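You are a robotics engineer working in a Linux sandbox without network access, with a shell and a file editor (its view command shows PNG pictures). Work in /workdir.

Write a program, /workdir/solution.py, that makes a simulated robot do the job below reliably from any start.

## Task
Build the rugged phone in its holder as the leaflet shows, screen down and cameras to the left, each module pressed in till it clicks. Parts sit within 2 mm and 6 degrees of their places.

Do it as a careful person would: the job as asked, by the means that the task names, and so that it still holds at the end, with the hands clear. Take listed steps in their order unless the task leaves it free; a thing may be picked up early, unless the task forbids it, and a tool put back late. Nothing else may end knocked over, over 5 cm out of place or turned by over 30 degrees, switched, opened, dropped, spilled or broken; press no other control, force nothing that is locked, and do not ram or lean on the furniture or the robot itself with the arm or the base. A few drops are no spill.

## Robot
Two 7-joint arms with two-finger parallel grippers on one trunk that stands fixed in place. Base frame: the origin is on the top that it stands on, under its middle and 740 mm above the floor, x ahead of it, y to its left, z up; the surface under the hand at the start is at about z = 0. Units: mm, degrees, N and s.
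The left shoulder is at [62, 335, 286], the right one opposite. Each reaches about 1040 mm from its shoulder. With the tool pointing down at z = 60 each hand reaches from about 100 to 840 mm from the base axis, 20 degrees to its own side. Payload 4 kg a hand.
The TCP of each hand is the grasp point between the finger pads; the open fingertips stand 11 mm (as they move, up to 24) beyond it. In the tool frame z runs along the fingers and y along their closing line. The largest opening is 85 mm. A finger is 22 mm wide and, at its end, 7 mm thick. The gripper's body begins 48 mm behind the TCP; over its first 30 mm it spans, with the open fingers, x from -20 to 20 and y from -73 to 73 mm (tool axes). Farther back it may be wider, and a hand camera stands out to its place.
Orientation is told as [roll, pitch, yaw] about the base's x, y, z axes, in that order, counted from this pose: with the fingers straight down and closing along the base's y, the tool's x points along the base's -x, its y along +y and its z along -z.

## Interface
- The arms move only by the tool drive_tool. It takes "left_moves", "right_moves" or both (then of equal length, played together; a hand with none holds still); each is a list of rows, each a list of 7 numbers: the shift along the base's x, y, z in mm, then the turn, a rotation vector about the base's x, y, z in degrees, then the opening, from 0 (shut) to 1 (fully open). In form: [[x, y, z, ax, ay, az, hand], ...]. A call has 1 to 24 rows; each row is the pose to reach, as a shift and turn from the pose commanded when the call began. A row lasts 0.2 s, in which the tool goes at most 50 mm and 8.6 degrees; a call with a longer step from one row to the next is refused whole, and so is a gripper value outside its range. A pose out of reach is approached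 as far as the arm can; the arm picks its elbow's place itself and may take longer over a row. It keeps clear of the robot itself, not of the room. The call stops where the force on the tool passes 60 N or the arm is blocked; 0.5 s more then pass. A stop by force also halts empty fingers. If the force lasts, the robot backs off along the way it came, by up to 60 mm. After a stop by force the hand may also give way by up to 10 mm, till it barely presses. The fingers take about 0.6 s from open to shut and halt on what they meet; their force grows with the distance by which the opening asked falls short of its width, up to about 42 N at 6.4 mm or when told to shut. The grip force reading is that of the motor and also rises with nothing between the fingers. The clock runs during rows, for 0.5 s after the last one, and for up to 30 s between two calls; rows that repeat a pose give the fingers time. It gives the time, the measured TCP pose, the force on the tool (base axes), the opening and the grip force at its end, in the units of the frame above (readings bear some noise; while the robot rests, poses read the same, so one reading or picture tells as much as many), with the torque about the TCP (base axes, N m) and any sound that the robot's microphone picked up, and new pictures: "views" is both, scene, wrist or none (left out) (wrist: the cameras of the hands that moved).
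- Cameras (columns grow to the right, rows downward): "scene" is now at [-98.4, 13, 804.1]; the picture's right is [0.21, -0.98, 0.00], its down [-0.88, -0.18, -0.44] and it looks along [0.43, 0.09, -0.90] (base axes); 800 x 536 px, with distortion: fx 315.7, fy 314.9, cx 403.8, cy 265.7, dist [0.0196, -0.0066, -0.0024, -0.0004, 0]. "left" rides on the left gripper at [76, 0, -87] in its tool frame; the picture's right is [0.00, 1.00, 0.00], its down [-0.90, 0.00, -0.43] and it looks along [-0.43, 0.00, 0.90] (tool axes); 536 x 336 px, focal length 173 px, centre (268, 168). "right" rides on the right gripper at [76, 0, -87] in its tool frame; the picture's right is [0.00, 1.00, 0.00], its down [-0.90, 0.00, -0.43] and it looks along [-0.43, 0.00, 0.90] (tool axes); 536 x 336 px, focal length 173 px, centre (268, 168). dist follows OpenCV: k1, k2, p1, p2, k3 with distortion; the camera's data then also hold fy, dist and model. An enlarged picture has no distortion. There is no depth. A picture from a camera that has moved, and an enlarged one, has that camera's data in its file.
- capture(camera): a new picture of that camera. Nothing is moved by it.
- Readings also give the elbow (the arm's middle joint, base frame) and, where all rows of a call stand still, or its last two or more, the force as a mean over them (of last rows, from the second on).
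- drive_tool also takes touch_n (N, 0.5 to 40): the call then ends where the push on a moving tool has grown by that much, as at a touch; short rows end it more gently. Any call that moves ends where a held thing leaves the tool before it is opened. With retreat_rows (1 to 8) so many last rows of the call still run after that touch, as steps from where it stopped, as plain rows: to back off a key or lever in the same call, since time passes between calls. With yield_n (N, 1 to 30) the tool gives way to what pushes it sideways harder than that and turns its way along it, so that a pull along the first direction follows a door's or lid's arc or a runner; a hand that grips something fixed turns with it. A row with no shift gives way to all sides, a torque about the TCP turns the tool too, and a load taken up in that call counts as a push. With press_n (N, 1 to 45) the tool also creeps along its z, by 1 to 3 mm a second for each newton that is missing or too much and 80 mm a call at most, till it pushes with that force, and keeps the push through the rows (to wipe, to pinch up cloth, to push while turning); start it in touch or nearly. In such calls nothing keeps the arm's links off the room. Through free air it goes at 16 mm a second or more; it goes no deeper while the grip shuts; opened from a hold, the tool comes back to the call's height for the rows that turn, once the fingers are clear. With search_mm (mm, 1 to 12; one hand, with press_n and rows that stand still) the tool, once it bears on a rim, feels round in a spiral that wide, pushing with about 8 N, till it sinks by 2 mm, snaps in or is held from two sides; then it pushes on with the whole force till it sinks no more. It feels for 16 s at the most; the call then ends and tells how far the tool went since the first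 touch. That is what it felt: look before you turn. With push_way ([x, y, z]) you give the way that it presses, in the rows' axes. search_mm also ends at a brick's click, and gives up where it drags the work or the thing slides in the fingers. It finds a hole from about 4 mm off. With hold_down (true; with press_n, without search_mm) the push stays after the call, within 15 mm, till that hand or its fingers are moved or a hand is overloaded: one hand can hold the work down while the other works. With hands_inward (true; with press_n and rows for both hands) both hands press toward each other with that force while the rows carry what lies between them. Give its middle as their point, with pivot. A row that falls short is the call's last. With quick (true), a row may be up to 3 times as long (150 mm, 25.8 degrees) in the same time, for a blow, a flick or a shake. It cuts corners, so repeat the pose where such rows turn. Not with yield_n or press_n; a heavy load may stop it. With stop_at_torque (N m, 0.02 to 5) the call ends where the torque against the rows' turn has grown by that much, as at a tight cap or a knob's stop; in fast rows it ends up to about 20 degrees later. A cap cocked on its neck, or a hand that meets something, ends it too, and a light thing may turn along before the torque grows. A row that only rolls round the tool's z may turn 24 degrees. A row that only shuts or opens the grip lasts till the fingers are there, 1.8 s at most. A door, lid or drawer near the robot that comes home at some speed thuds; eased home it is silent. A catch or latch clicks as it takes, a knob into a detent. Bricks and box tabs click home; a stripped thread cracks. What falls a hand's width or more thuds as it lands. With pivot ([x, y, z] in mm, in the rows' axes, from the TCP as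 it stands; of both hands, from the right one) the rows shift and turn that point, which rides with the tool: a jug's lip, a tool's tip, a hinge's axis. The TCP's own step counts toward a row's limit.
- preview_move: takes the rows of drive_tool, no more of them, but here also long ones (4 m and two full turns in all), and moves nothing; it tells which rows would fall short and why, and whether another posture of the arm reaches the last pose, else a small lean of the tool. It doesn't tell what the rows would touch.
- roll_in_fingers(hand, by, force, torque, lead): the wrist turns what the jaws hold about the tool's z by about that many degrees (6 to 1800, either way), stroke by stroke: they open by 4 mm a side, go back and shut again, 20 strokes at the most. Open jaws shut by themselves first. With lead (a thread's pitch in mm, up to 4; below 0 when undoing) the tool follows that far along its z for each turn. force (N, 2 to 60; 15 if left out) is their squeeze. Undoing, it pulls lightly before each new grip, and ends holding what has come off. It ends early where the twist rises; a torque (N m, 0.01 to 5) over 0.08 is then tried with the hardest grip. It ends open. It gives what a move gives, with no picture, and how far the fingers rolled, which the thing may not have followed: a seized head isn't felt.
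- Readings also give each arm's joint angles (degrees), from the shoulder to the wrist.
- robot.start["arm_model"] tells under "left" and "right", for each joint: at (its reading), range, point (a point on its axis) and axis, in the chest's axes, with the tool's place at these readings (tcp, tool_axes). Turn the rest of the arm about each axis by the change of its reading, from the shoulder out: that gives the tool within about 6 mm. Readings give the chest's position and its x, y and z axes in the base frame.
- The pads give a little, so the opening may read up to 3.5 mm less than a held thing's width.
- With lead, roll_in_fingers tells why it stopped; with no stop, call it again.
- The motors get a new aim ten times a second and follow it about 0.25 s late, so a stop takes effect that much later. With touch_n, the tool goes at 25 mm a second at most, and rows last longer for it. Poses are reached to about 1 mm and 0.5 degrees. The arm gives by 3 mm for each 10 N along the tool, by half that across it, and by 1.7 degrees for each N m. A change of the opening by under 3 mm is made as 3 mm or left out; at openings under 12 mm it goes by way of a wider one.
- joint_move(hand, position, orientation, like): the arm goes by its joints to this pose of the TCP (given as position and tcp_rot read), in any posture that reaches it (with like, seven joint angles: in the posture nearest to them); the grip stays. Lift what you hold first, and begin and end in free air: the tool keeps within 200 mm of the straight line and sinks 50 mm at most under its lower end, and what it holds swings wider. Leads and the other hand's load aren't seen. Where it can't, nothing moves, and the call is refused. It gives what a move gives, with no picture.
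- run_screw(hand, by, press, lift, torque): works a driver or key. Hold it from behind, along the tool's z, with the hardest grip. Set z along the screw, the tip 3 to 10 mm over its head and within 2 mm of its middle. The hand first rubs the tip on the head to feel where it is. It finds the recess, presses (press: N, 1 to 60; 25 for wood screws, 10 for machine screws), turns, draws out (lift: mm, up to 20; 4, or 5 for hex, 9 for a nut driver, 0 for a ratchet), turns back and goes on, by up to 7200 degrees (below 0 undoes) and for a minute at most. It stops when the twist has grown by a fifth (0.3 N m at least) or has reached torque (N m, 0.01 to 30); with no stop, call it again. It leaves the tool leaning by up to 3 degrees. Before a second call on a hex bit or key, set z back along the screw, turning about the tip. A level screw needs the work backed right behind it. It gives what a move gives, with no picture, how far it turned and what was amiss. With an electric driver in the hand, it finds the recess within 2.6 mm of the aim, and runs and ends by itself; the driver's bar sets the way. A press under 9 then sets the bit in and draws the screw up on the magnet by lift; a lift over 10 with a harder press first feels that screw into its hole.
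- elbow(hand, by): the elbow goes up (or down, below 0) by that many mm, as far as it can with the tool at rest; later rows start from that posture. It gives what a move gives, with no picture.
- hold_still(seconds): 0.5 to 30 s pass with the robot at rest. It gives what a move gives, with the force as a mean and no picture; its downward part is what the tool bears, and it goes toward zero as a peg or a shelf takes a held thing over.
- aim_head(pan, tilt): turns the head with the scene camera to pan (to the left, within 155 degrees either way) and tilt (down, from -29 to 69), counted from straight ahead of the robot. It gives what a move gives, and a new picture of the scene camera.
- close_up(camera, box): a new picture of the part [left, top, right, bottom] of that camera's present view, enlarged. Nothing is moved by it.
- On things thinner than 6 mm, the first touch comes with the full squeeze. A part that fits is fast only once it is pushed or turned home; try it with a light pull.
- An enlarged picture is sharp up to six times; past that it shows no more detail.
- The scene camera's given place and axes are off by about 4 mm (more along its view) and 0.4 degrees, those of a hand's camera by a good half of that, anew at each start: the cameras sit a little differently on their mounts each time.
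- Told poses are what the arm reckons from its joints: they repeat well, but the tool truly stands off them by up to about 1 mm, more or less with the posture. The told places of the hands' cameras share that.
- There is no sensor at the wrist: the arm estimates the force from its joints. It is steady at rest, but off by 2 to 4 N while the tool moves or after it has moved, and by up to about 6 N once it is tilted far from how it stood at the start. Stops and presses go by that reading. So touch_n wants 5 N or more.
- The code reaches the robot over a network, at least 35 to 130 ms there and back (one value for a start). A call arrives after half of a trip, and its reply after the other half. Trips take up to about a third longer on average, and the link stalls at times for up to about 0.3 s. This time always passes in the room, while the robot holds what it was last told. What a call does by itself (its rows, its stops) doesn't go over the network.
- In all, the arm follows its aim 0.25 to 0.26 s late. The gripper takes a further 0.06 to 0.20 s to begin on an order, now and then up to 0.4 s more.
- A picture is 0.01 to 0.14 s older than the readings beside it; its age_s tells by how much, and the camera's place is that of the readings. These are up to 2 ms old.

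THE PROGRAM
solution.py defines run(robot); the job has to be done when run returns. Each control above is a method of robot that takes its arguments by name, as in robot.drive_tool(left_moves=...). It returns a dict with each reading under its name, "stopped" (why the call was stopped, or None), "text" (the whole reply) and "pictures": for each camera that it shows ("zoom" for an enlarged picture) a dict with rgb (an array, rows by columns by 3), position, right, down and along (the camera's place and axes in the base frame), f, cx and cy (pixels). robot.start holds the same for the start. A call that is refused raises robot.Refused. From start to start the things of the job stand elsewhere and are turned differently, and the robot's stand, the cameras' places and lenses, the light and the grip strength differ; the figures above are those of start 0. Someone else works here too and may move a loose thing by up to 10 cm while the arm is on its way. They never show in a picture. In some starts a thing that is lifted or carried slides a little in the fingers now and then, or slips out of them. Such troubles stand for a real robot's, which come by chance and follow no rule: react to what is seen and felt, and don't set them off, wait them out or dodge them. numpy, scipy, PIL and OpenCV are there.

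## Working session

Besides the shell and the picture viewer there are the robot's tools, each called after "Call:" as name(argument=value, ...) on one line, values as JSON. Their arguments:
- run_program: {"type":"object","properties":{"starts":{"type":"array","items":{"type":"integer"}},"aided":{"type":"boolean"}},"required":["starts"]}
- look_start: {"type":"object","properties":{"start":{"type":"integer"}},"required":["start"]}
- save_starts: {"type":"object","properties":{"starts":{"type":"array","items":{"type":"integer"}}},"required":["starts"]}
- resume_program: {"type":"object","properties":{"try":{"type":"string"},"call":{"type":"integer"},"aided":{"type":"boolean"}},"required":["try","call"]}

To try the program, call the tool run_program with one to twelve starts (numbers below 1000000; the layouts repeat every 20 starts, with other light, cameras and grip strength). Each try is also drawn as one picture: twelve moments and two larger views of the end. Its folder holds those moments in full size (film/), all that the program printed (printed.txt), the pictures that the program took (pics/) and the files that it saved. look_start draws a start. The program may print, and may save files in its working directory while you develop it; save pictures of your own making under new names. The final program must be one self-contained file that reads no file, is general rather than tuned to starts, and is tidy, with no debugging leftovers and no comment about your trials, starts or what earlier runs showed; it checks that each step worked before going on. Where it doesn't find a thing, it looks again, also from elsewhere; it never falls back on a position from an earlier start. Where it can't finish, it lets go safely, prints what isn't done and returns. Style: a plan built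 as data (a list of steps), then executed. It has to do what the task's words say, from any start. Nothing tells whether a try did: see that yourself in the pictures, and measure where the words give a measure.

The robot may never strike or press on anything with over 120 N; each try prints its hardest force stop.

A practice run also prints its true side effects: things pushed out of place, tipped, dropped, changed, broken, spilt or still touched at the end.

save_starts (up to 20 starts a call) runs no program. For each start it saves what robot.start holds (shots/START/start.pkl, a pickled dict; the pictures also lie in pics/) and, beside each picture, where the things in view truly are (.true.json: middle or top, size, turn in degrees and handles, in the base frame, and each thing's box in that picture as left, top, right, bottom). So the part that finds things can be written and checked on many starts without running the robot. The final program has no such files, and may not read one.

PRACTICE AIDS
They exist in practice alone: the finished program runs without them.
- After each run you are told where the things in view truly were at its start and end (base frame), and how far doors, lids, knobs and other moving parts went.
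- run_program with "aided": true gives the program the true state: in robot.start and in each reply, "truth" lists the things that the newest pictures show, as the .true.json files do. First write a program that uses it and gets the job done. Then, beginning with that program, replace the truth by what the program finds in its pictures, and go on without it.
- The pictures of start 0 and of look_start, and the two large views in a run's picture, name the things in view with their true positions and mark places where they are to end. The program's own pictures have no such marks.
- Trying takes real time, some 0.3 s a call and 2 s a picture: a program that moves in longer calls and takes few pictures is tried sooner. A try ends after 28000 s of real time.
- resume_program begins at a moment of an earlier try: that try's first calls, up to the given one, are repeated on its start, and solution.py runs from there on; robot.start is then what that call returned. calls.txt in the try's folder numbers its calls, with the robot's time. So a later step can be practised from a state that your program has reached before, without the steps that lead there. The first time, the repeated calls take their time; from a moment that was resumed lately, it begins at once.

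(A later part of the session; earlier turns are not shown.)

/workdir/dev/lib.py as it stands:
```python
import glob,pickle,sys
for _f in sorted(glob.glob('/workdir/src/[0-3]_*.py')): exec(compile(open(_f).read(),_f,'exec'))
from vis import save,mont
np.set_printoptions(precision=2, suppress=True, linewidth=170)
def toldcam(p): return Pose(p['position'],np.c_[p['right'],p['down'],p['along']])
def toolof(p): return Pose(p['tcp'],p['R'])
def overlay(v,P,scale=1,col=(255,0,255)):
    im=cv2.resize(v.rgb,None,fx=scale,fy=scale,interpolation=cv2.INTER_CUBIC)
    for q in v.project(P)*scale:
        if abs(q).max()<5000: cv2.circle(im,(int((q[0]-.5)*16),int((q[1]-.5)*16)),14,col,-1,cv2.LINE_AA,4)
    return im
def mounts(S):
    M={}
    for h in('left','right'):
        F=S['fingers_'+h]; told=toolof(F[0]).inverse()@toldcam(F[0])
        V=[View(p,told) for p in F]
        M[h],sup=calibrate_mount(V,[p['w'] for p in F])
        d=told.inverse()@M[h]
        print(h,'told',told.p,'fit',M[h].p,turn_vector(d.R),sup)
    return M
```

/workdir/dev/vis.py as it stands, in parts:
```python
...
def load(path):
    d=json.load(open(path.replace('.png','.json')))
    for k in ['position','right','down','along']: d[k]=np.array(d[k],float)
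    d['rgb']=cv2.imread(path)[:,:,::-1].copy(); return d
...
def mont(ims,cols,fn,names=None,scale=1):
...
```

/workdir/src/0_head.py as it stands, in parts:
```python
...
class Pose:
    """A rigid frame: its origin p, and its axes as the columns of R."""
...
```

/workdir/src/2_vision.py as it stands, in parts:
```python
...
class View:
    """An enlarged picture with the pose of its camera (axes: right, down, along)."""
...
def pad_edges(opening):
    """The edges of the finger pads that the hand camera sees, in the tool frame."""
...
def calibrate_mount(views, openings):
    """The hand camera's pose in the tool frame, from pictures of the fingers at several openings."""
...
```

Call:
run_program(starts=[0,1,3,5,7,9,12,14,17,18], aided=true)

```text
start 0: the program ran to its end; ended at 16 s after 30 calls; force stops 0; side effects: none; picture: runs/008_start0/film.png
truly, at the start (base frame, mm): screen frame middle [247.0, -41.0, 16.0], turned -91.0 degrees; antenna block middle [302.0, 216.0, 16.0], turned -111.0 degrees; main board middle [304.0, -188.0, 16.0], turned -88.0 degrees; charge board middle [314.0, 267.0, 16.0], turned -99.0 degrees; loudspeaker middle [157.0, 144.0, 16.0], turned -102.0 degrees; copper shield middle [290.0, 165.0, 15.0], turned -106.0 degrees; card module middle [169.0, 195.0, 15.0], turned -98.0 degrees; large camera middle [241.0, 231.0, 17.0], turned -105.0 degrees; medium camera middle [193.0, 296.0, 16.0], turned -111.0 degrees; small camera middle [277.0, 115.0, 16.0], turned -103.0 degrees; phone cell middle [220.0, -189.0, 17.0], turned -90.0 degrees; charging coil middle [218.0, -265.0, 14.0], turned -87.0 degrees; red power link middle [228.0, 174.0, 17.0], turned -104.0 degrees; orange bridge ribbon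 middle [298.0, -292.0, 17.0], turned -91.0 degrees; green back cover middle [460.0, -107.0, 7.0], turned -91.0 degrees; camera window middle [233.0, -327.0, 15.0], turned -85.0 degrees
truly, at the end (base frame, mm): screen frame middle [247.0, -41.0, 16.0], turned -91.0 degrees; antenna block middle [302.0, 216.0, 16.0], turned -111.0 degrees; main board middle [304.0, -188.0, 16.0], turned -88.0 degrees; charge board middle [314.0, 267.0, 16.0], turned -99.0 degrees; loudspeaker middle [157.0, 144.0, 16.0], turned -102.0 degrees; copper shield middle [290.0, 165.0, 15.0], turned -106.0 degrees; card module middle [169.0, 195.0, 15.0], turned -98.0 degrees; large camera middle [241.0, 231.0, 17.0], turned -105.0 degrees; medium camera middle [193.0, 296.0, 16.0], turned -111.0 degrees; small camera middle [277.0, 115.0, 16.0], turned -103.0 degrees; phone cell middle [220.0, -189.0, 17.0], turned -90.0 degrees; charging coil middle [218.0, -265.0, 14.0], turned -87.0 degrees; red power link middle [228.0, 174.0, 17.0], turned -104.0 degrees; orange bridge ribbon middle [298.0, -292.0, 17.0], turned -91.0 degrees; green back cover middle [460.0, -107.0, 7.0], turned -91.0 degrees; camera window middle [233.0, -327.0, 15.0], turned -85.0 degrees
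left [300.8 265.6 479.6] [0.9, -7.2, -10.8, 81.2, -1.6, 105.7, 162.9] [6.0, 335.9, 703.1]
right [ 301.5 -265.   479.8] [-71.8, 20.9, -120.2, 80.0, 19.1, 109.7, 131.8] [91.2, -472.2, 681.0]
left [-0.49 -3.13  1.84] [-0.08  0.1   0.21] 0.9814814814814815 [12.7, 42.8, 85.3]
right [-3.17  0.    1.59] [-0.22  0.1   0.39] 0.9740740740740741 [12.5, 43.5, 85.3]

start 1: the program ran to its end; ended at 20 s after 30 calls; force stops 0; side effects: none; picture: runs/008_start1/film.png
truly, at the start (base frame, mm): screen frame middle [240.0, 130.0, 16.0], turned -67.0 degrees; earpiece middle [274.0, 520.0, 16.0], turned -108.0 degrees; antenna block middle [324.0, 457.0, 16.0], turned -108.0 degrees; main board middle [349.0, -25.0, 16.0], turned -95.0 degrees; charge board middle [334.0, 508.0, 16.0], turned -97.0 degrees; loudspeaker middle [183.0, 379.0, 16.0], turned -100.0 degrees; copper shield middle [314.0, 406.0, 15.0], turned -103.0 degrees; large camera middle [264.0, 469.0, 17.0], turned -102.0 degrees; small camera middle [304.0, 355.0, 16.0], turned -101.0 degrees; phone cell middle [265.0, -17.0, 17.0], turned -96.0 degrees; charging coil middle [254.0, -92.0, 14.0], turned -93.0 degrees; red power link middle [252.0, 412.0, 17.0], turned -102.0 degrees; orange bridge ribbon middle [331.0, -128.0, 17.0], turned -97.0 degrees; green back cover middle [464.0, 255.0, 7.0], turned -73.0 degrees; camera window middle [262.0, -155.0, 15.0], turned -91.0 degrees; fingerprint reader middle [243.0, 367.0, 15.0], turned -107.0 degrees
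truly, at the end (base frame, mm): screen frame middle [240.0, 130.0, 16.0], turned -67.0 degrees; earpiece middle [274.0, 520.0, 16.0], turned -108.0 degrees; main board middle [349.0, -25.0, 16.0], turned -95.0 degrees; charge board middle [334.0, 508.0, 16.0], turned -97.0 degrees; loudspeaker middle [183.0, 379.0, 16.0], turned -100.0 degrees; copper shield middle [314.0, 406.0, 15.0], turned -103.0 degrees; card module middle [193.0, 430.0, 15.0], turned -96.0 degrees; large camera middle [264.0, 469.0, 17.0], turned -102.0 degrees; small camera middle [304.0, 355.0, 16.0], turned -101.0 degrees; phone cell middle [265.0, -17.0, 17.0], turned -96.0 degrees; charging coil middle [254.0, -92.0, 14.0], turned -93.0 degrees; red power link middle [252.0, 412.0, 17.0], turned -102.0 degrees; orange bridge ribbon middle [331.0, -128.0, 17.0], turned -97.0 degrees; green back cover middle [464.0, 255.0, 7.0], turned -73.0 degrees; camera window middle [262.0, -155.0, 15.0], turned -91.0 degrees; fingerprint reader middle [243.0, 367.0, 15.0], turned -107.0 degrees
left [301.2 265.6 479.8] [98.1, 27.2, 133.2, 82.6, -21.6, 115.2, -156.2] [48.1, 133.1, 658.0]
right [ 301.4 -265.2  479.8] [24.5, -7.6, 7.9, 81.6, 1.0, 105.7, 158.7] [12.1, -358.1, 703.0]
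left [-0.55  1.83  2.4 ] [0.16 0.03 0.09] 0.7037037037037037 [12.9, 42.9, 85.0]
right [-2.21 -0.28  1.49] [ 0.09 -0.24  0.16] 0.9555555555555556 [12.9, 42.9, 84.6]

start 3: the program ran to its end; ended at 21 s after 30 calls; force stops 0; side effects: none; picture: runs/008_start3/film.png
truly, at the start (base frame, mm): screen frame middle [186.0, 244.0, 16.0], turned -81.0 degrees; vibration coin motor middle [309.0, 474.0, 15.0], turned -86.0 degrees; earpiece middle [363.0, 535.0, 16.0], turned -89.0 degrees; antenna block middle [432.0, 492.0, 16.0], turned -89.0 degrees; main board middle [290.0, -32.0, 16.0], turned -118.0 degrees; charge board middle [424.0, 544.0, 16.0], turned -77.0 degrees; loudspeaker middle [324.0, 371.0, 16.0], turned -80.0 degrees; copper shield middle [439.0, 441.0, 15.0], turned -84.0 degrees; card module middle [317.0, 423.0, 15.0], turned -76.0 degrees; large camera middle [371.0, 483.0, 17.0], turned -83.0 degrees; medium camera middle [302.0, 526.0, 16.0], turned -89.0 degrees; small camera middle [447.0, 389.0, 16.0], turned -81.0 degrees; phone cell middle [216.0, 9.0, 17.0], turned -120.0 degrees; charging coil middle [176.0, -55.0, 14.0], turned -117.0 degrees; red power link middle [379.0, 426.0, 17.0], turned -82.0 degrees; orange bridge ribbon middle [232.0, -119.0, 17.0], turned -121.0 degrees
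truly, at the end (base frame, mm): screen frame middle [186.0, 244.0, 16.0], turned -81.0 degrees; vibration coin motor middle [309.0, 474.0, 15.0], turned -86.0 degrees; earpiece middle [363.0, 535.0, 16.0], turned -89.0 degrees; antenna block middle [432.0, 492.0, 16.0], turned -89.0 degrees; main board middle [290.0, -32.0, 16.0], turned -118.0 degrees; charge board middle [424.0, 544.0, 16.0], turned -77.0 degrees; loudspeaker middle [324.0, 371.0, 16.0], turned -80.0 degrees; copper shield middle [439.0, 441.0, 15.0], turned -84.0 degrees; card module middle [317.0, 423.0, 15.0], turned -76.0 degrees; large camera middle [371.0, 483.0, 17.0], turned -83.0 degrees; medium camera middle [302.0, 526.0, 16.0], turned -89.0 degrees; small camera middle [447.0, 389.0, 16.0], turned -81.0 degrees; phone cell middle [216.0, 9.0, 17.0], turned -120.0 degrees; charging coil middle [176.0, -55.0, 14.0], turned -117.0 degrees; red power link middle [379.0, 426.0, 17.0], turned -82.0 degrees; orange bridge ribbon middle [232.0, -119.0, 17.0], turned -121.0 degrees
left [301.3 264.5 480. ] [105.2, 23.6, 132.6, 82.5, -18.6, 112.7, -162.3] [30.0, 158.8, 669.0]
right [ 301.5 -265.5  480.3] [24.3, -7.5, 7.6, 81.4, 1.2, 106.0, 158.4] [13.0, -357.1, 703.0]
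left [-1.12  1.42 -2.07] [-0.07 -0.17  0.  ] 0.9851851851851852 [13.2, 43.2, 85.2]
right [-0.46 -0.18  3.7 ] [ 0.02 -0.02  0.18] 0.9740740740740741 [12.4, 43.6, 84.8]

start 5: the program ran to its end; ended at 19 s after 30 calls; force stops 0; side effects: none; picture: runs/008_start5/film.png
truly, at the start (base frame, mm): screen frame middle [228.0, -21.0, 16.0], turned -74.0 degrees; vibration coin motor middle [350.0, 256.0, 15.0], turned -80.0 degrees; earpiece middle [397.0, 321.0, 16.0], turned -83.0 degrees; main board middle [301.0, -248.0, 16.0], turned -77.0 degrees; charge board middle [457.0, 337.0, 16.0], turned -71.0 degrees; loudspeaker middle [375.0, 155.0, 16.0], turned -74.0 degrees; copper shield middle [483.0, 236.0, 15.0], turned -78.0 degrees; card module middle [362.0, 205.0, 15.0], turned -70.0 degrees; large camera middle [410.0, 271.0, 17.0], turned -77.0 degrees; medium camera middle [337.0, 306.0, 16.0], turned -83.0 degrees; phone cell middle [219.0, -265.0, 17.0], turned -79.0 degrees; charging coil middle [231.0, -340.0, 14.0], turned -76.0 degrees; red power link middle [424.0, 215.0, 17.0], turned -76.0 degrees; orange bridge ribbon middle [315.0, -351.0, 17.0], turned -80.0 degrees; green back cover middle [478.0, 31.0, 7.0], turned -87.0 degrees; camera window middle [257.0, -398.0, 15.0], turned -74.0 degrees
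truly, at the end (base frame, mm): screen frame middle [228.0, -21.0, 16.0], turned -74.0 degrees; vibration coin motor middle [350.0, 256.0, 15.0], turned -80.0 degrees; earpiece middle [397.0, 321.0, 16.0], turned -83.0 degrees; main board middle [301.0, -248.0, 16.0], turned -77.0 degrees; charge board middle [457.0, 337.0, 16.0], turned -71.0 degrees; loudspeaker middle [375.0, 155.0, 16.0], turned -74.0 degrees; copper shield middle [483.0, 236.0, 15.0], turned -78.0 degrees; card module middle [362.0, 205.0, 15.0], turned -70.0 degrees; large camera middle [410.0, 271.0, 17.0], turned -77.0 degrees; medium camera middle [337.0, 306.0, 16.0], turned -83.0 degrees; phone cell middle [219.0, -265.0, 17.0], turned -79.0 degrees; charging coil middle [231.0, -340.0, 14.0], turned -76.0 degrees; red power link middle [424.0, 215.0, 17.0], turned -76.0 degrees; orange bridge ribbon middle [315.0, -351.0, 17.0], turned -80.0 degrees; green back cover middle [478.0, 31.0, 7.0], turned -87.0 degrees; camera window middle [257.0, -398.0, 15.0], turned -74.0 degrees
left [301.3 265.1 479.5] [-19.1, -7.4, -27.0, 80.6, -3.5, 106.1, 166.4] [3.8, 316.9, 703.0]
right [ 300.7 -264.6  479.8] [-50.2, -11.3, -47.2, 80.4, -9.0, 106.9, 176.0] [-1.0, -268.2, 698.0]
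left [-0.47 -0.01 -0.44] [-0.2   0.25  0.11] 1.0 [12.9, 42.9, 85.2]
right [-1.92  2.2   0.55] [0.01 0.1  0.11] 0.9629629629629629 [12.3, 43.5, 85.2]

start 7: the program ran to its end; ended at 19 s after 30 calls; force stops 0; side effects: none; picture: runs/008_start7/film.png
truly, at the start (base frame, mm): screen frame middle [212.0, 200.0, 16.0], turned -64.0 degrees; antenna block middle [332.0, 444.0, 16.0], turned -126.0 degrees; main board middle [232.0, -20.0, 16.0], turned -77.0 degrees; charge board middle [358.0, 489.0, 16.0], turned -115.0 degrees; loudspeaker middle [173.0, 413.0, 16.0], turned -118.0 degrees; copper shield middle [307.0, 398.0, 15.0], turned -121.0 degrees; card module middle [199.0, 459.0, 15.0], turned -114.0 degrees; large camera middle [278.0, 474.0, 17.0], turned -120.0 degrees; medium camera middle [249.0, 550.0, 16.0], turned -127.0 degrees; small camera middle [282.0, 353.0, 16.0], turned -119.0 degrees; phone cell middle [150.0, -38.0, 17.0], turned -79.0 degrees; charging coil middle [162.0, -113.0, 14.0], turned -76.0 degrees; red power link middle [250.0, 423.0, 17.0], turned -120.0 degrees; orange bridge ribbon middle [246.0, -124.0, 17.0], turned -80.0 degrees; green back cover middle [483.0, 125.0, 7.0], turned -95.0 degrees; camera window middle [188.0, -171.0, 15.0], turned -74.0 degrees
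truly, at the end (base frame, mm): screen frame middle [212.0, 200.0, 16.0], turned -64.0 degrees; main board middle [232.0, -20.0, 16.0], turned -77.0 degrees; charge board middle [358.0, 489.0, 16.0], turned -115.0 degrees; loudspeaker middle [173.0, 413.0, 16.0], turned -118.0 degrees; copper shield middle [307.0, 398.0, 15.0], turned -121.0 degrees; card module middle [199.0, 459.0, 15.0], turned -114.0 degrees; large camera middle [278.0, 474.0, 17.0], turned -120.0 degrees; medium camera middle [249.0, 550.0, 16.0], turned -127.0 degrees; phone cell middle [150.0, -38.0, 17.0], turned -79.0 degrees; charging coil middle [162.0, -113.0, 14.0], turned -76.0 degrees; red power link middle [250.0, 423.0, 17.0], turned -120.0 degrees; orange bridge ribbon middle [246.0, -124.0, 17.0], turned -80.0 degrees; green back cover middle [483.0, 125.0, 7.0], turned -95.0 degrees; camera window middle [188.0, -171.0, 15.0], turned -74.0 degrees; fingerprint reader middle [227.0, 383.0, 15.0], turned -125.0 degrees; orange finger grip middle [297.0, -113.0, 15.0], turned -77.0 degrees
left [302.1 265.  480.2] [-71.6, -17.3, -55.7, 79.7, -14.9, 109.7, -172.9] [11.0, 208.9, 686.0]
right [ 301.4 -266.2  480.2] [24.7, -7.5, 8.2, 81.4, 1.0, 106.0, 158.7] [13.1, -356.9, 702.9]
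left [ 1.44 -1.83 -1.17] [-0.14  0.16  0.15] 0.9740740740740741 [13.6, 43.5, 85.2]
right [-0.22 -0.3  -3.17] [-0.19  0.05 -0.11] 0.9777777777777777 [12.4, 43.5, 85.2]

start 9: the program ran to its end; ended at 17 s after 30 calls; force stops 0; side effects: none; picture: runs/008_start9/film.png
truly, at the start (base frame, mm): screen frame middle [138.0, -111.0, 16.0], turned -17.0 degrees; earpiece middle [82.0, 192.0, 16.0], turned -50.0 degrees; antenna block middle [162.0, 202.0, 16.0], turned -49.0 degrees; main board middle [382.0, -242.0, 16.0], turned -83.0 degrees; charge board middle [124.0, 237.0, 16.0], turned -38.0 degrees; loudspeaker middle [156.0, 41.0, 16.0], turned -41.0 degrees; copper shield middle [201.0, 167.0, 15.0], turned -44.0 degrees; card module middle [117.0, 76.0, 15.0], turned -37.0 degrees; large camera middle [121.0, 156.0, 17.0], turned -44.0 degrees; medium camera middle [40.0, 146.0, 16.0], turned -50.0 degrees; small camera middle [239.0, 132.0, 16.0], turned -42.0 degrees; phone cell middle [298.0, -250.0, 17.0], turned -85.0 degrees; charging coil middle [302.0, -326.0, 14.0], turned -82.0 degrees; red power link middle [163.0, 117.0, 17.0], turned -43.0 degrees; orange bridge ribbon middle [385.0, -346.0, 17.0], turned -86.0 degrees; green back cover middle [350.0, 35.0, 7.0], turned -55.0 degrees
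truly, at the end (base frame, mm): screen frame middle [138.0, -111.0, 16.0], turned -17.0 degrees; earpiece middle [82.0, 192.0, 16.0], turned -50.0 degrees; antenna block middle [162.0, 202.0, 16.0], turned -49.0 degrees; main board middle [382.0, -242.0, 16.0], turned -83.0 degrees; charge board middle [124.0, 237.0, 16.0], turned -38.0 degrees; loudspeaker middle [156.0, 41.0, 16.0], turned -41.0 degrees; copper shield middle [201.0, 167.0, 15.0], turned -44.0 degrees; card module middle [117.0, 76.0, 15.0], turned -37.0 degrees; large camera middle [121.0, 156.0, 17.0], turned -44.0 degrees; medium camera middle [40.0, 146.0, 16.0], turned -50.0 degrees; small camera middle [239.0, 132.0, 16.0], turned -42.0 degrees; phone cell middle [298.0, -250.0, 17.0], turned -85.0 degrees; charging coil middle [302.0, -326.0, 14.0], turned -82.0 degrees; red power link middle [163.0, 117.0, 17.0], turned -43.0 degrees; orange bridge ribbon middle [385.0, -346.0, 17.0], turned -86.0 degrees; green back cover middle [350.0, 35.0, 7.0], turned -55.0 degrees
left [301.3 264.9 480.5] [-10.5, -7.1, -20.2, 80.6, -2.6, 106.2, 164.9] [5.9, 326.1, 703.0]
right [ 301.3 -265.7  479.9] [101.6, 25.6, 133.1, 82.7, -20.1, 113.8, -159.1] [39.0, -145.2, 663.0]
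left [ 0.76  0.5  -1.86] [-0.05  0.28 -0.01] 0.9777777777777777 [12.8, 43.6, 84.8]
right [-0.66 -0.56  2.33] [-0.1  -0.14 -0.2 ] 0.9888888888888889 [12.8, 42.8, 85.2]

start 12: the program ran to its end; ended at 17 s after 30 calls; force stops 0; side effects: none; picture: runs/008_start12/film.png
truly, at the start (base frame, mm): screen frame middle [184.0, 129.0, 16.0], turned -117.0 degrees; earpiece middle [298.0, 488.0, 16.0], turned -80.0 degrees; antenna block middle [373.0, 457.0, 16.0], turned -79.0 degrees; main board middle [240.0, -42.0, 16.0], turned -87.0 degrees; charge board middle [357.0, 507.0, 16.0], turned -68.0 degrees; loudspeaker middle [286.0, 321.0, 16.0], turned -71.0 degrees; copper shield middle [388.0, 408.0, 15.0], turned -74.0 degrees; card module middle [270.0, 370.0, 15.0], turned -67.0 degrees; large camera middle [314.0, 439.0, 17.0], turned -74.0 degrees; medium camera middle [239.0, 469.0, 16.0], turned -80.0 degrees; phone cell middle [156.0, -46.0, 17.0], turned -88.0 degrees; charging coil middle [156.0, -122.0, 14.0], turned -85.0 degrees; red power link middle [331.0, 383.0, 17.0], turned -73.0 degrees; orange bridge ribbon middle [237.0, -146.0, 17.0], turned -89.0 degrees; green back cover middle [416.0, 126.0, 7.0], turned -92.0 degrees; camera window middle [173.0, -183.0, 15.0], turned -83.0 degrees
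truly, at the end (base frame, mm): screen frame middle [184.0, 129.0, 16.0], turned -117.0 degrees; earpiece middle [298.0, 488.0, 16.0], turned -80.0 degrees; main board middle [240.0, -42.0, 16.0], turned -87.0 degrees; charge board middle [357.0, 507.0, 16.0], turned -68.0 degrees; loudspeaker middle [286.0, 321.0, 16.0], turned -71.0 degrees; copper shield middle [388.0, 408.0, 15.0], turned -74.0 degrees; card module middle [270.0, 370.0, 15.0], turned -67.0 degrees; large camera middle [314.0, 439.0, 17.0], turned -74.0 degrees; medium camera middle [239.0, 469.0, 16.0], turned -80.0 degrees; phone cell middle [156.0, -46.0, 17.0], turned -88.0 degrees; charging coil middle [156.0, -122.0, 14.0], turned -85.0 degrees; red power link middle [331.0, 383.0, 17.0], turned -73.0 degrees; orange bridge ribbon middle [237.0, -146.0, 17.0], turned -89.0 degrees; green back cover middle [416.0, 126.0, 7.0], turned -92.0 degrees; camera window middle [173.0, -183.0, 15.0], turned -83.0 degrees; fingerprint reader middle [345.0, 339.0, 15.0], turned -79.0 degrees
left [301.1 265.  479.7] [99.1, 27.0, 133.2, 82.6, -21.2, 114.7, -156.8] [44.8, 134.9, 659.0]
right [ 300.9 -265.7  480.2] [29.7, -7.7, 12.1, 81.5, 1.5, 106.1, 157.9] [15.1, -361.9, 703.0]
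left [ 0.1  -0.63 -2.54] [-0.16  0.01 -0.05] 0.9851851851851852 [12.7, 42.8, 85.2]
right [-1.33  2.2  -0.77] [-0.19  0.14 -0.01] 0.9814814814814815 [12.4, 43.7, 85.2]

start 14: the program ran to its end; ended at 20 s after 30 calls; force stops 0; side effects: none; picture: runs/008_start14/film.png
truly, at the start (base frame, mm): screen frame middle [218.0, 171.0, 16.0], turned -53.0 degrees; vibration coin motor middle [234.0, 462.0, 15.0], turned -125.0 degrees; earpiece middle [314.0, 475.0, 16.0], turned -128.0 degrees; antenna block middle [341.0, 399.0, 16.0], turned -127.0 degrees; main board middle [302.0, -51.0, 16.0], turned -115.0 degrees; charge board middle [367.0, 444.0, 16.0], turned -116.0 degrees; loudspeaker middle [182.0, 372.0, 16.0], turned -119.0 degrees; copper shield middle [315.0, 354.0, 15.0], turned -122.0 degrees; card module middle [208.0, 417.0, 15.0], turned -115.0 degrees; large camera middle [288.0, 431.0, 17.0], turned -122.0 degrees; medium camera middle [260.0, 507.0, 16.0], turned -128.0 degrees; small camera middle [289.0, 309.0, 16.0], turned -120.0 degrees; phone cell middle [226.0, -14.0, 17.0], turned -117.0 degrees; charging coil middle [189.0, -81.0, 14.0], turned -114.0 degrees; red power link middle [258.0, 381.0, 17.0], turned -121.0 degrees; orange bridge ribbon middle [249.0, -141.0, 17.0], turned -118.0 degrees
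truly, at the end (base frame, mm): screen frame middle [218.0, 171.0, 16.0], turned -53.0 degrees; earpiece middle [314.0, 475.0, 16.0], turned -128.0 degrees; antenna block middle [341.0, 399.0, 16.0], turned -127.0 degrees; main board middle [302.0, -51.0, 16.0], turned -115.0 degrees; charge board middle [367.0, 444.0, 16.0], turned -116.0 degrees; loudspeaker middle [182.0, 372.0, 16.0], turned -119.0 degrees; copper shield middle [315.0, 354.0, 15.0], turned -122.0 degrees; card module middle [208.0, 417.0, 15.0], turned -115.0 degrees; large camera middle [288.0, 431.0, 17.0], turned -122.0 degrees; medium camera middle [260.0, 507.0, 16.0], turned -128.0 degrees; small camera middle [289.0, 309.0, 16.0], turned -120.0 degrees; phone cell middle [226.0, -14.0, 17.0], turned -117.0 degrees; charging coil middle [189.0, -81.0, 14.0], turned -114.0 degrees; red power link middle [258.0, 381.0, 17.0], turned -121.0 degrees; orange bridge ribbon middle [249.0, -141.0, 17.0], turned -118.0 degrees; green back cover middle [476.0, 227.0, 7.0], turned -95.0 degrees
left [301.2 264.9 479.6] [107.1, 22.9, 133.0, 82.7, -17.9, 112.1, -163.4] [26.0, 165.0, 671.9]
right [ 301.3 -265.8  480. ] [25.8, -7.5, 9.1, 81.4, 1.1, 106.0, 158.4] [14.1, -358.0, 703.3]
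left [ 1.04  3.03 -3.78] [ 0.14  0.21 -0.15] 0.9888888888888889 [13.7, 43.6, 84.8]
right [-2.92  1.1   4.08] [ 0.08  0.05 -0.38] 0.9629629629629629 [12.8, 42.8, 85.2]

start 17: the program ran to its end; ended at 17 s after 30 calls; force stops 0; side effects: none; picture: runs/008_start17/film.png
truly, at the start (base frame, mm): screen frame middle [205.0, 151.0, 16.0], turned -83.0 degrees; vibration coin motor middle [206.0, 412.0, 15.0], turned -111.0 degrees; earpiece middle [280.0, 445.0, 16.0], turned -113.0 degrees; antenna block middle [325.0, 378.0, 16.0], turned -113.0 degrees; main board middle [303.0, -48.0, 16.0], turned -98.0 degrees; charge board middle [339.0, 428.0, 16.0], turned -102.0 degrees; loudspeaker middle [177.0, 312.0, 16.0], turned -105.0 degrees; copper shield middle [310.0, 328.0, 15.0], turned -108.0 degrees; card module middle [191.0, 362.0, 15.0], turned -101.0 degrees; large camera middle [265.0, 395.0, 17.0], turned -107.0 degrees; medium camera middle [220.0, 462.0, 16.0], turned -113.0 degrees; small camera middle [296.0, 278.0, 16.0], turned -106.0 degrees; phone cell middle [220.0, -34.0, 17.0], turned -100.0 degrees; charging coil middle [204.0, -109.0, 14.0], turned -97.0 degrees; red power link middle [249.0, 339.0, 17.0], turned -106.0 degrees; orange bridge ribbon middle [279.0, -149.0, 17.0], turned -101.0 degrees
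truly, at the end (base frame, mm): screen frame middle [205.0, 151.0, 16.0], turned -83.0 degrees; earpiece middle [280.0, 445.0, 16.0], turned -113.0 degrees; antenna block middle [325.0, 378.0, 16.0], turned -113.0 degrees; main board middle [303.0, -48.0, 16.0], turned -98.0 degrees; charge board middle [339.0, 428.0, 16.0], turned -102.0 degrees; loudspeaker middle [177.0, 312.0, 16.0], turned -105.0 degrees; copper shield middle [310.0, 328.0, 15.0], turned -108.0 degrees; card module middle [191.0, 362.0, 15.0], turned -101.0 degrees; large camera middle [265.0, 395.0, 17.0], turned -107.0 degrees; medium camera middle [220.0, 462.0, 16.0], turned -113.0 degrees; small camera middle [296.0, 278.0, 16.0], turned -106.0 degrees; phone cell middle [220.0, -34.0, 17.0], turned -100.0 degrees; charging coil middle [204.0, -109.0, 14.0], turned -97.0 degrees; red power link middle [249.0, 339.0, 17.0], turned -106.0 degrees; orange bridge ribbon middle [279.0, -149.0, 17.0], turned -101.0 degrees; green back cover middle [467.0, 140.0, 7.0], turned -100.0 degrees
left [300.8 264.8 479.7] [105.8, 23.6, 133.2, 82.8, -18.5, 112.5, -162.6] [28.0, 159.1, 669.0]
right [ 301.2 -265.2  480.1] [23.1, -7.4, 6.5, 81.3, 1.0, 106.0, 158.6] [13.1, -355.9, 702.9]
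left [ 0.28  0.77 -2.4 ] [ 0.11 -0.07 -0.02] 1.0 [12.7, 42.8, 84.8]
right [ 0.25  2.11 -2.22] [-0.14  0.03 -0.08] 0.9703703703703703 [13.3, 43.2, 85.2]

start 18: the program ran to its end; ended at 20 s after 30 calls; force stops 0; side effects: none; picture: runs/008_start18/film.png
truly, at the start (base frame, mm): screen frame middle [212.0, 207.0, 16.0], turned -76.0 degrees; vibration coin motor middle [217.0, 467.0, 15.0], turned -109.0 degrees; earpiece middle [289.0, 502.0, 16.0], turned -111.0 degrees; antenna block middle [337.0, 437.0, 16.0], turned -111.0 degrees; main board middle [416.0, 31.0, 16.0], turned -91.0 degrees; charge board middle [350.0, 487.0, 16.0], turned -100.0 degrees; loudspeaker middle [192.0, 366.0, 16.0], turned -102.0 degrees; copper shield middle [325.0, 386.0, 15.0], turned -106.0 degrees; card module middle [204.0, 416.0, 15.0], turned -98.0 degrees; large camera middle [277.0, 452.0, 17.0], turned -105.0 degrees; medium camera middle [229.0, 517.0, 16.0], turned -111.0 degrees; small camera middle [312.0, 336.0, 16.0], turned -104.0 degrees; phone cell middle [333.0, 33.0, 17.0], turned -92.0 degrees; charging coil middle [327.0, -43.0, 14.0], turned -89.0 degrees; red power link middle [263.0, 395.0, 17.0], turned -104.0 degrees; orange bridge ribbon middle [406.0, -72.0, 17.0], turned -93.0 degrees
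truly, at the end (base frame, mm): screen frame middle [212.0, 207.0, 16.0], turned -76.0 degrees; earpiece middle [289.0, 502.0, 16.0], turned -111.0 degrees; main board middle [416.0, 31.0, 16.0], turned -91.0 degrees; charge board middle [350.0, 487.0, 16.0], turned -100.0 degrees; loudspeaker middle [192.0, 366.0, 16.0], turned -102.0 degrees; copper shield middle [325.0, 386.0, 15.0], turned -106.0 degrees; card module middle [204.0, 416.0, 15.0], turned -98.0 degrees; large camera middle [277.0, 452.0, 17.0], turned -105.0 degrees; medium camera middle [229.0, 517.0, 16.0], turned -111.0 degrees; small camera middle [312.0, 336.0, 16.0], turned -104.0 degrees; phone cell middle [333.0, 33.0, 17.0], turned -92.0 degrees; charging coil middle [327.0, -43.0, 14.0], turned -89.0 degrees; red power link middle [263.0, 395.0, 17.0], turned -104.0 degrees; orange bridge ribbon middle [406.0, -72.0, 17.0], turned -93.0 degrees; green back cover middle [483.0, 275.0, 7.0], turned -81.0 degrees; camera window middle [339.0, -105.0, 15.0], turned -87.0 degrees
left [301.3 264.8 479.5] [95.5, 29.1, 134.0, 82.7, -23.0, 116.2, -153.4] [56.0, 120.9, 651.0]
right [ 302.  -265.8  479.9] [27.7, -7.4, 10.7, 81.4, 1.2, 106.1, 158.2] [15.0, -360.0, 702.9]
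left [ 0.45 -0.29  1.34] [-0.24  0.12 -0.03] 0.9888888888888889 [12.8, 42.8, 85.2]
right [ 0.51  1.86 -0.56] [ 0.16 -0.02 -0.21] 0.9592592592592593 [12.8, 42.8, 85.2]
```

```bash
cd /workdir/dev; cat >> lib.py <<'EOF'
def unpack(d): return View(d,Pose(d['p'],d['R']),[(Pose(p,R),h) for p,R,h in d['blinds']])
EOF
python - <<'EOF'
from lib import *
ims=[]
for s,h in [(1,'left'),(14,'right'),(18,'right')]:
    D=pickle.load(open(f'../runs/008_start{s}/data.pkl','rb'))
    V,W=D['fingers_'+h];V=[unpack(v) for v in V]
    m,sup=calibrate_mount(V,W)
    for v,w in zip(V,W):
        v.camera=m; ims.append(overlay(v,pad_edges(w)[0]))
for s in (1,14,9):
    D=pickle.load(open(f'../runs/008_start{s}/data.pkl','rb'))
    for i in {1:(4,3,9),14:(1,4,10),9:(0,3,11)}[s]: ims.append(D['tiles'][i]['rgb']); print(D['tiles'][i]['f'])
mont(ims,3,'../pics/a.png',scale=.9)
EOF
```

```text
972.0
936.6
733.2
773.4
978.2
768.3
748.0
950.9
939.4
```

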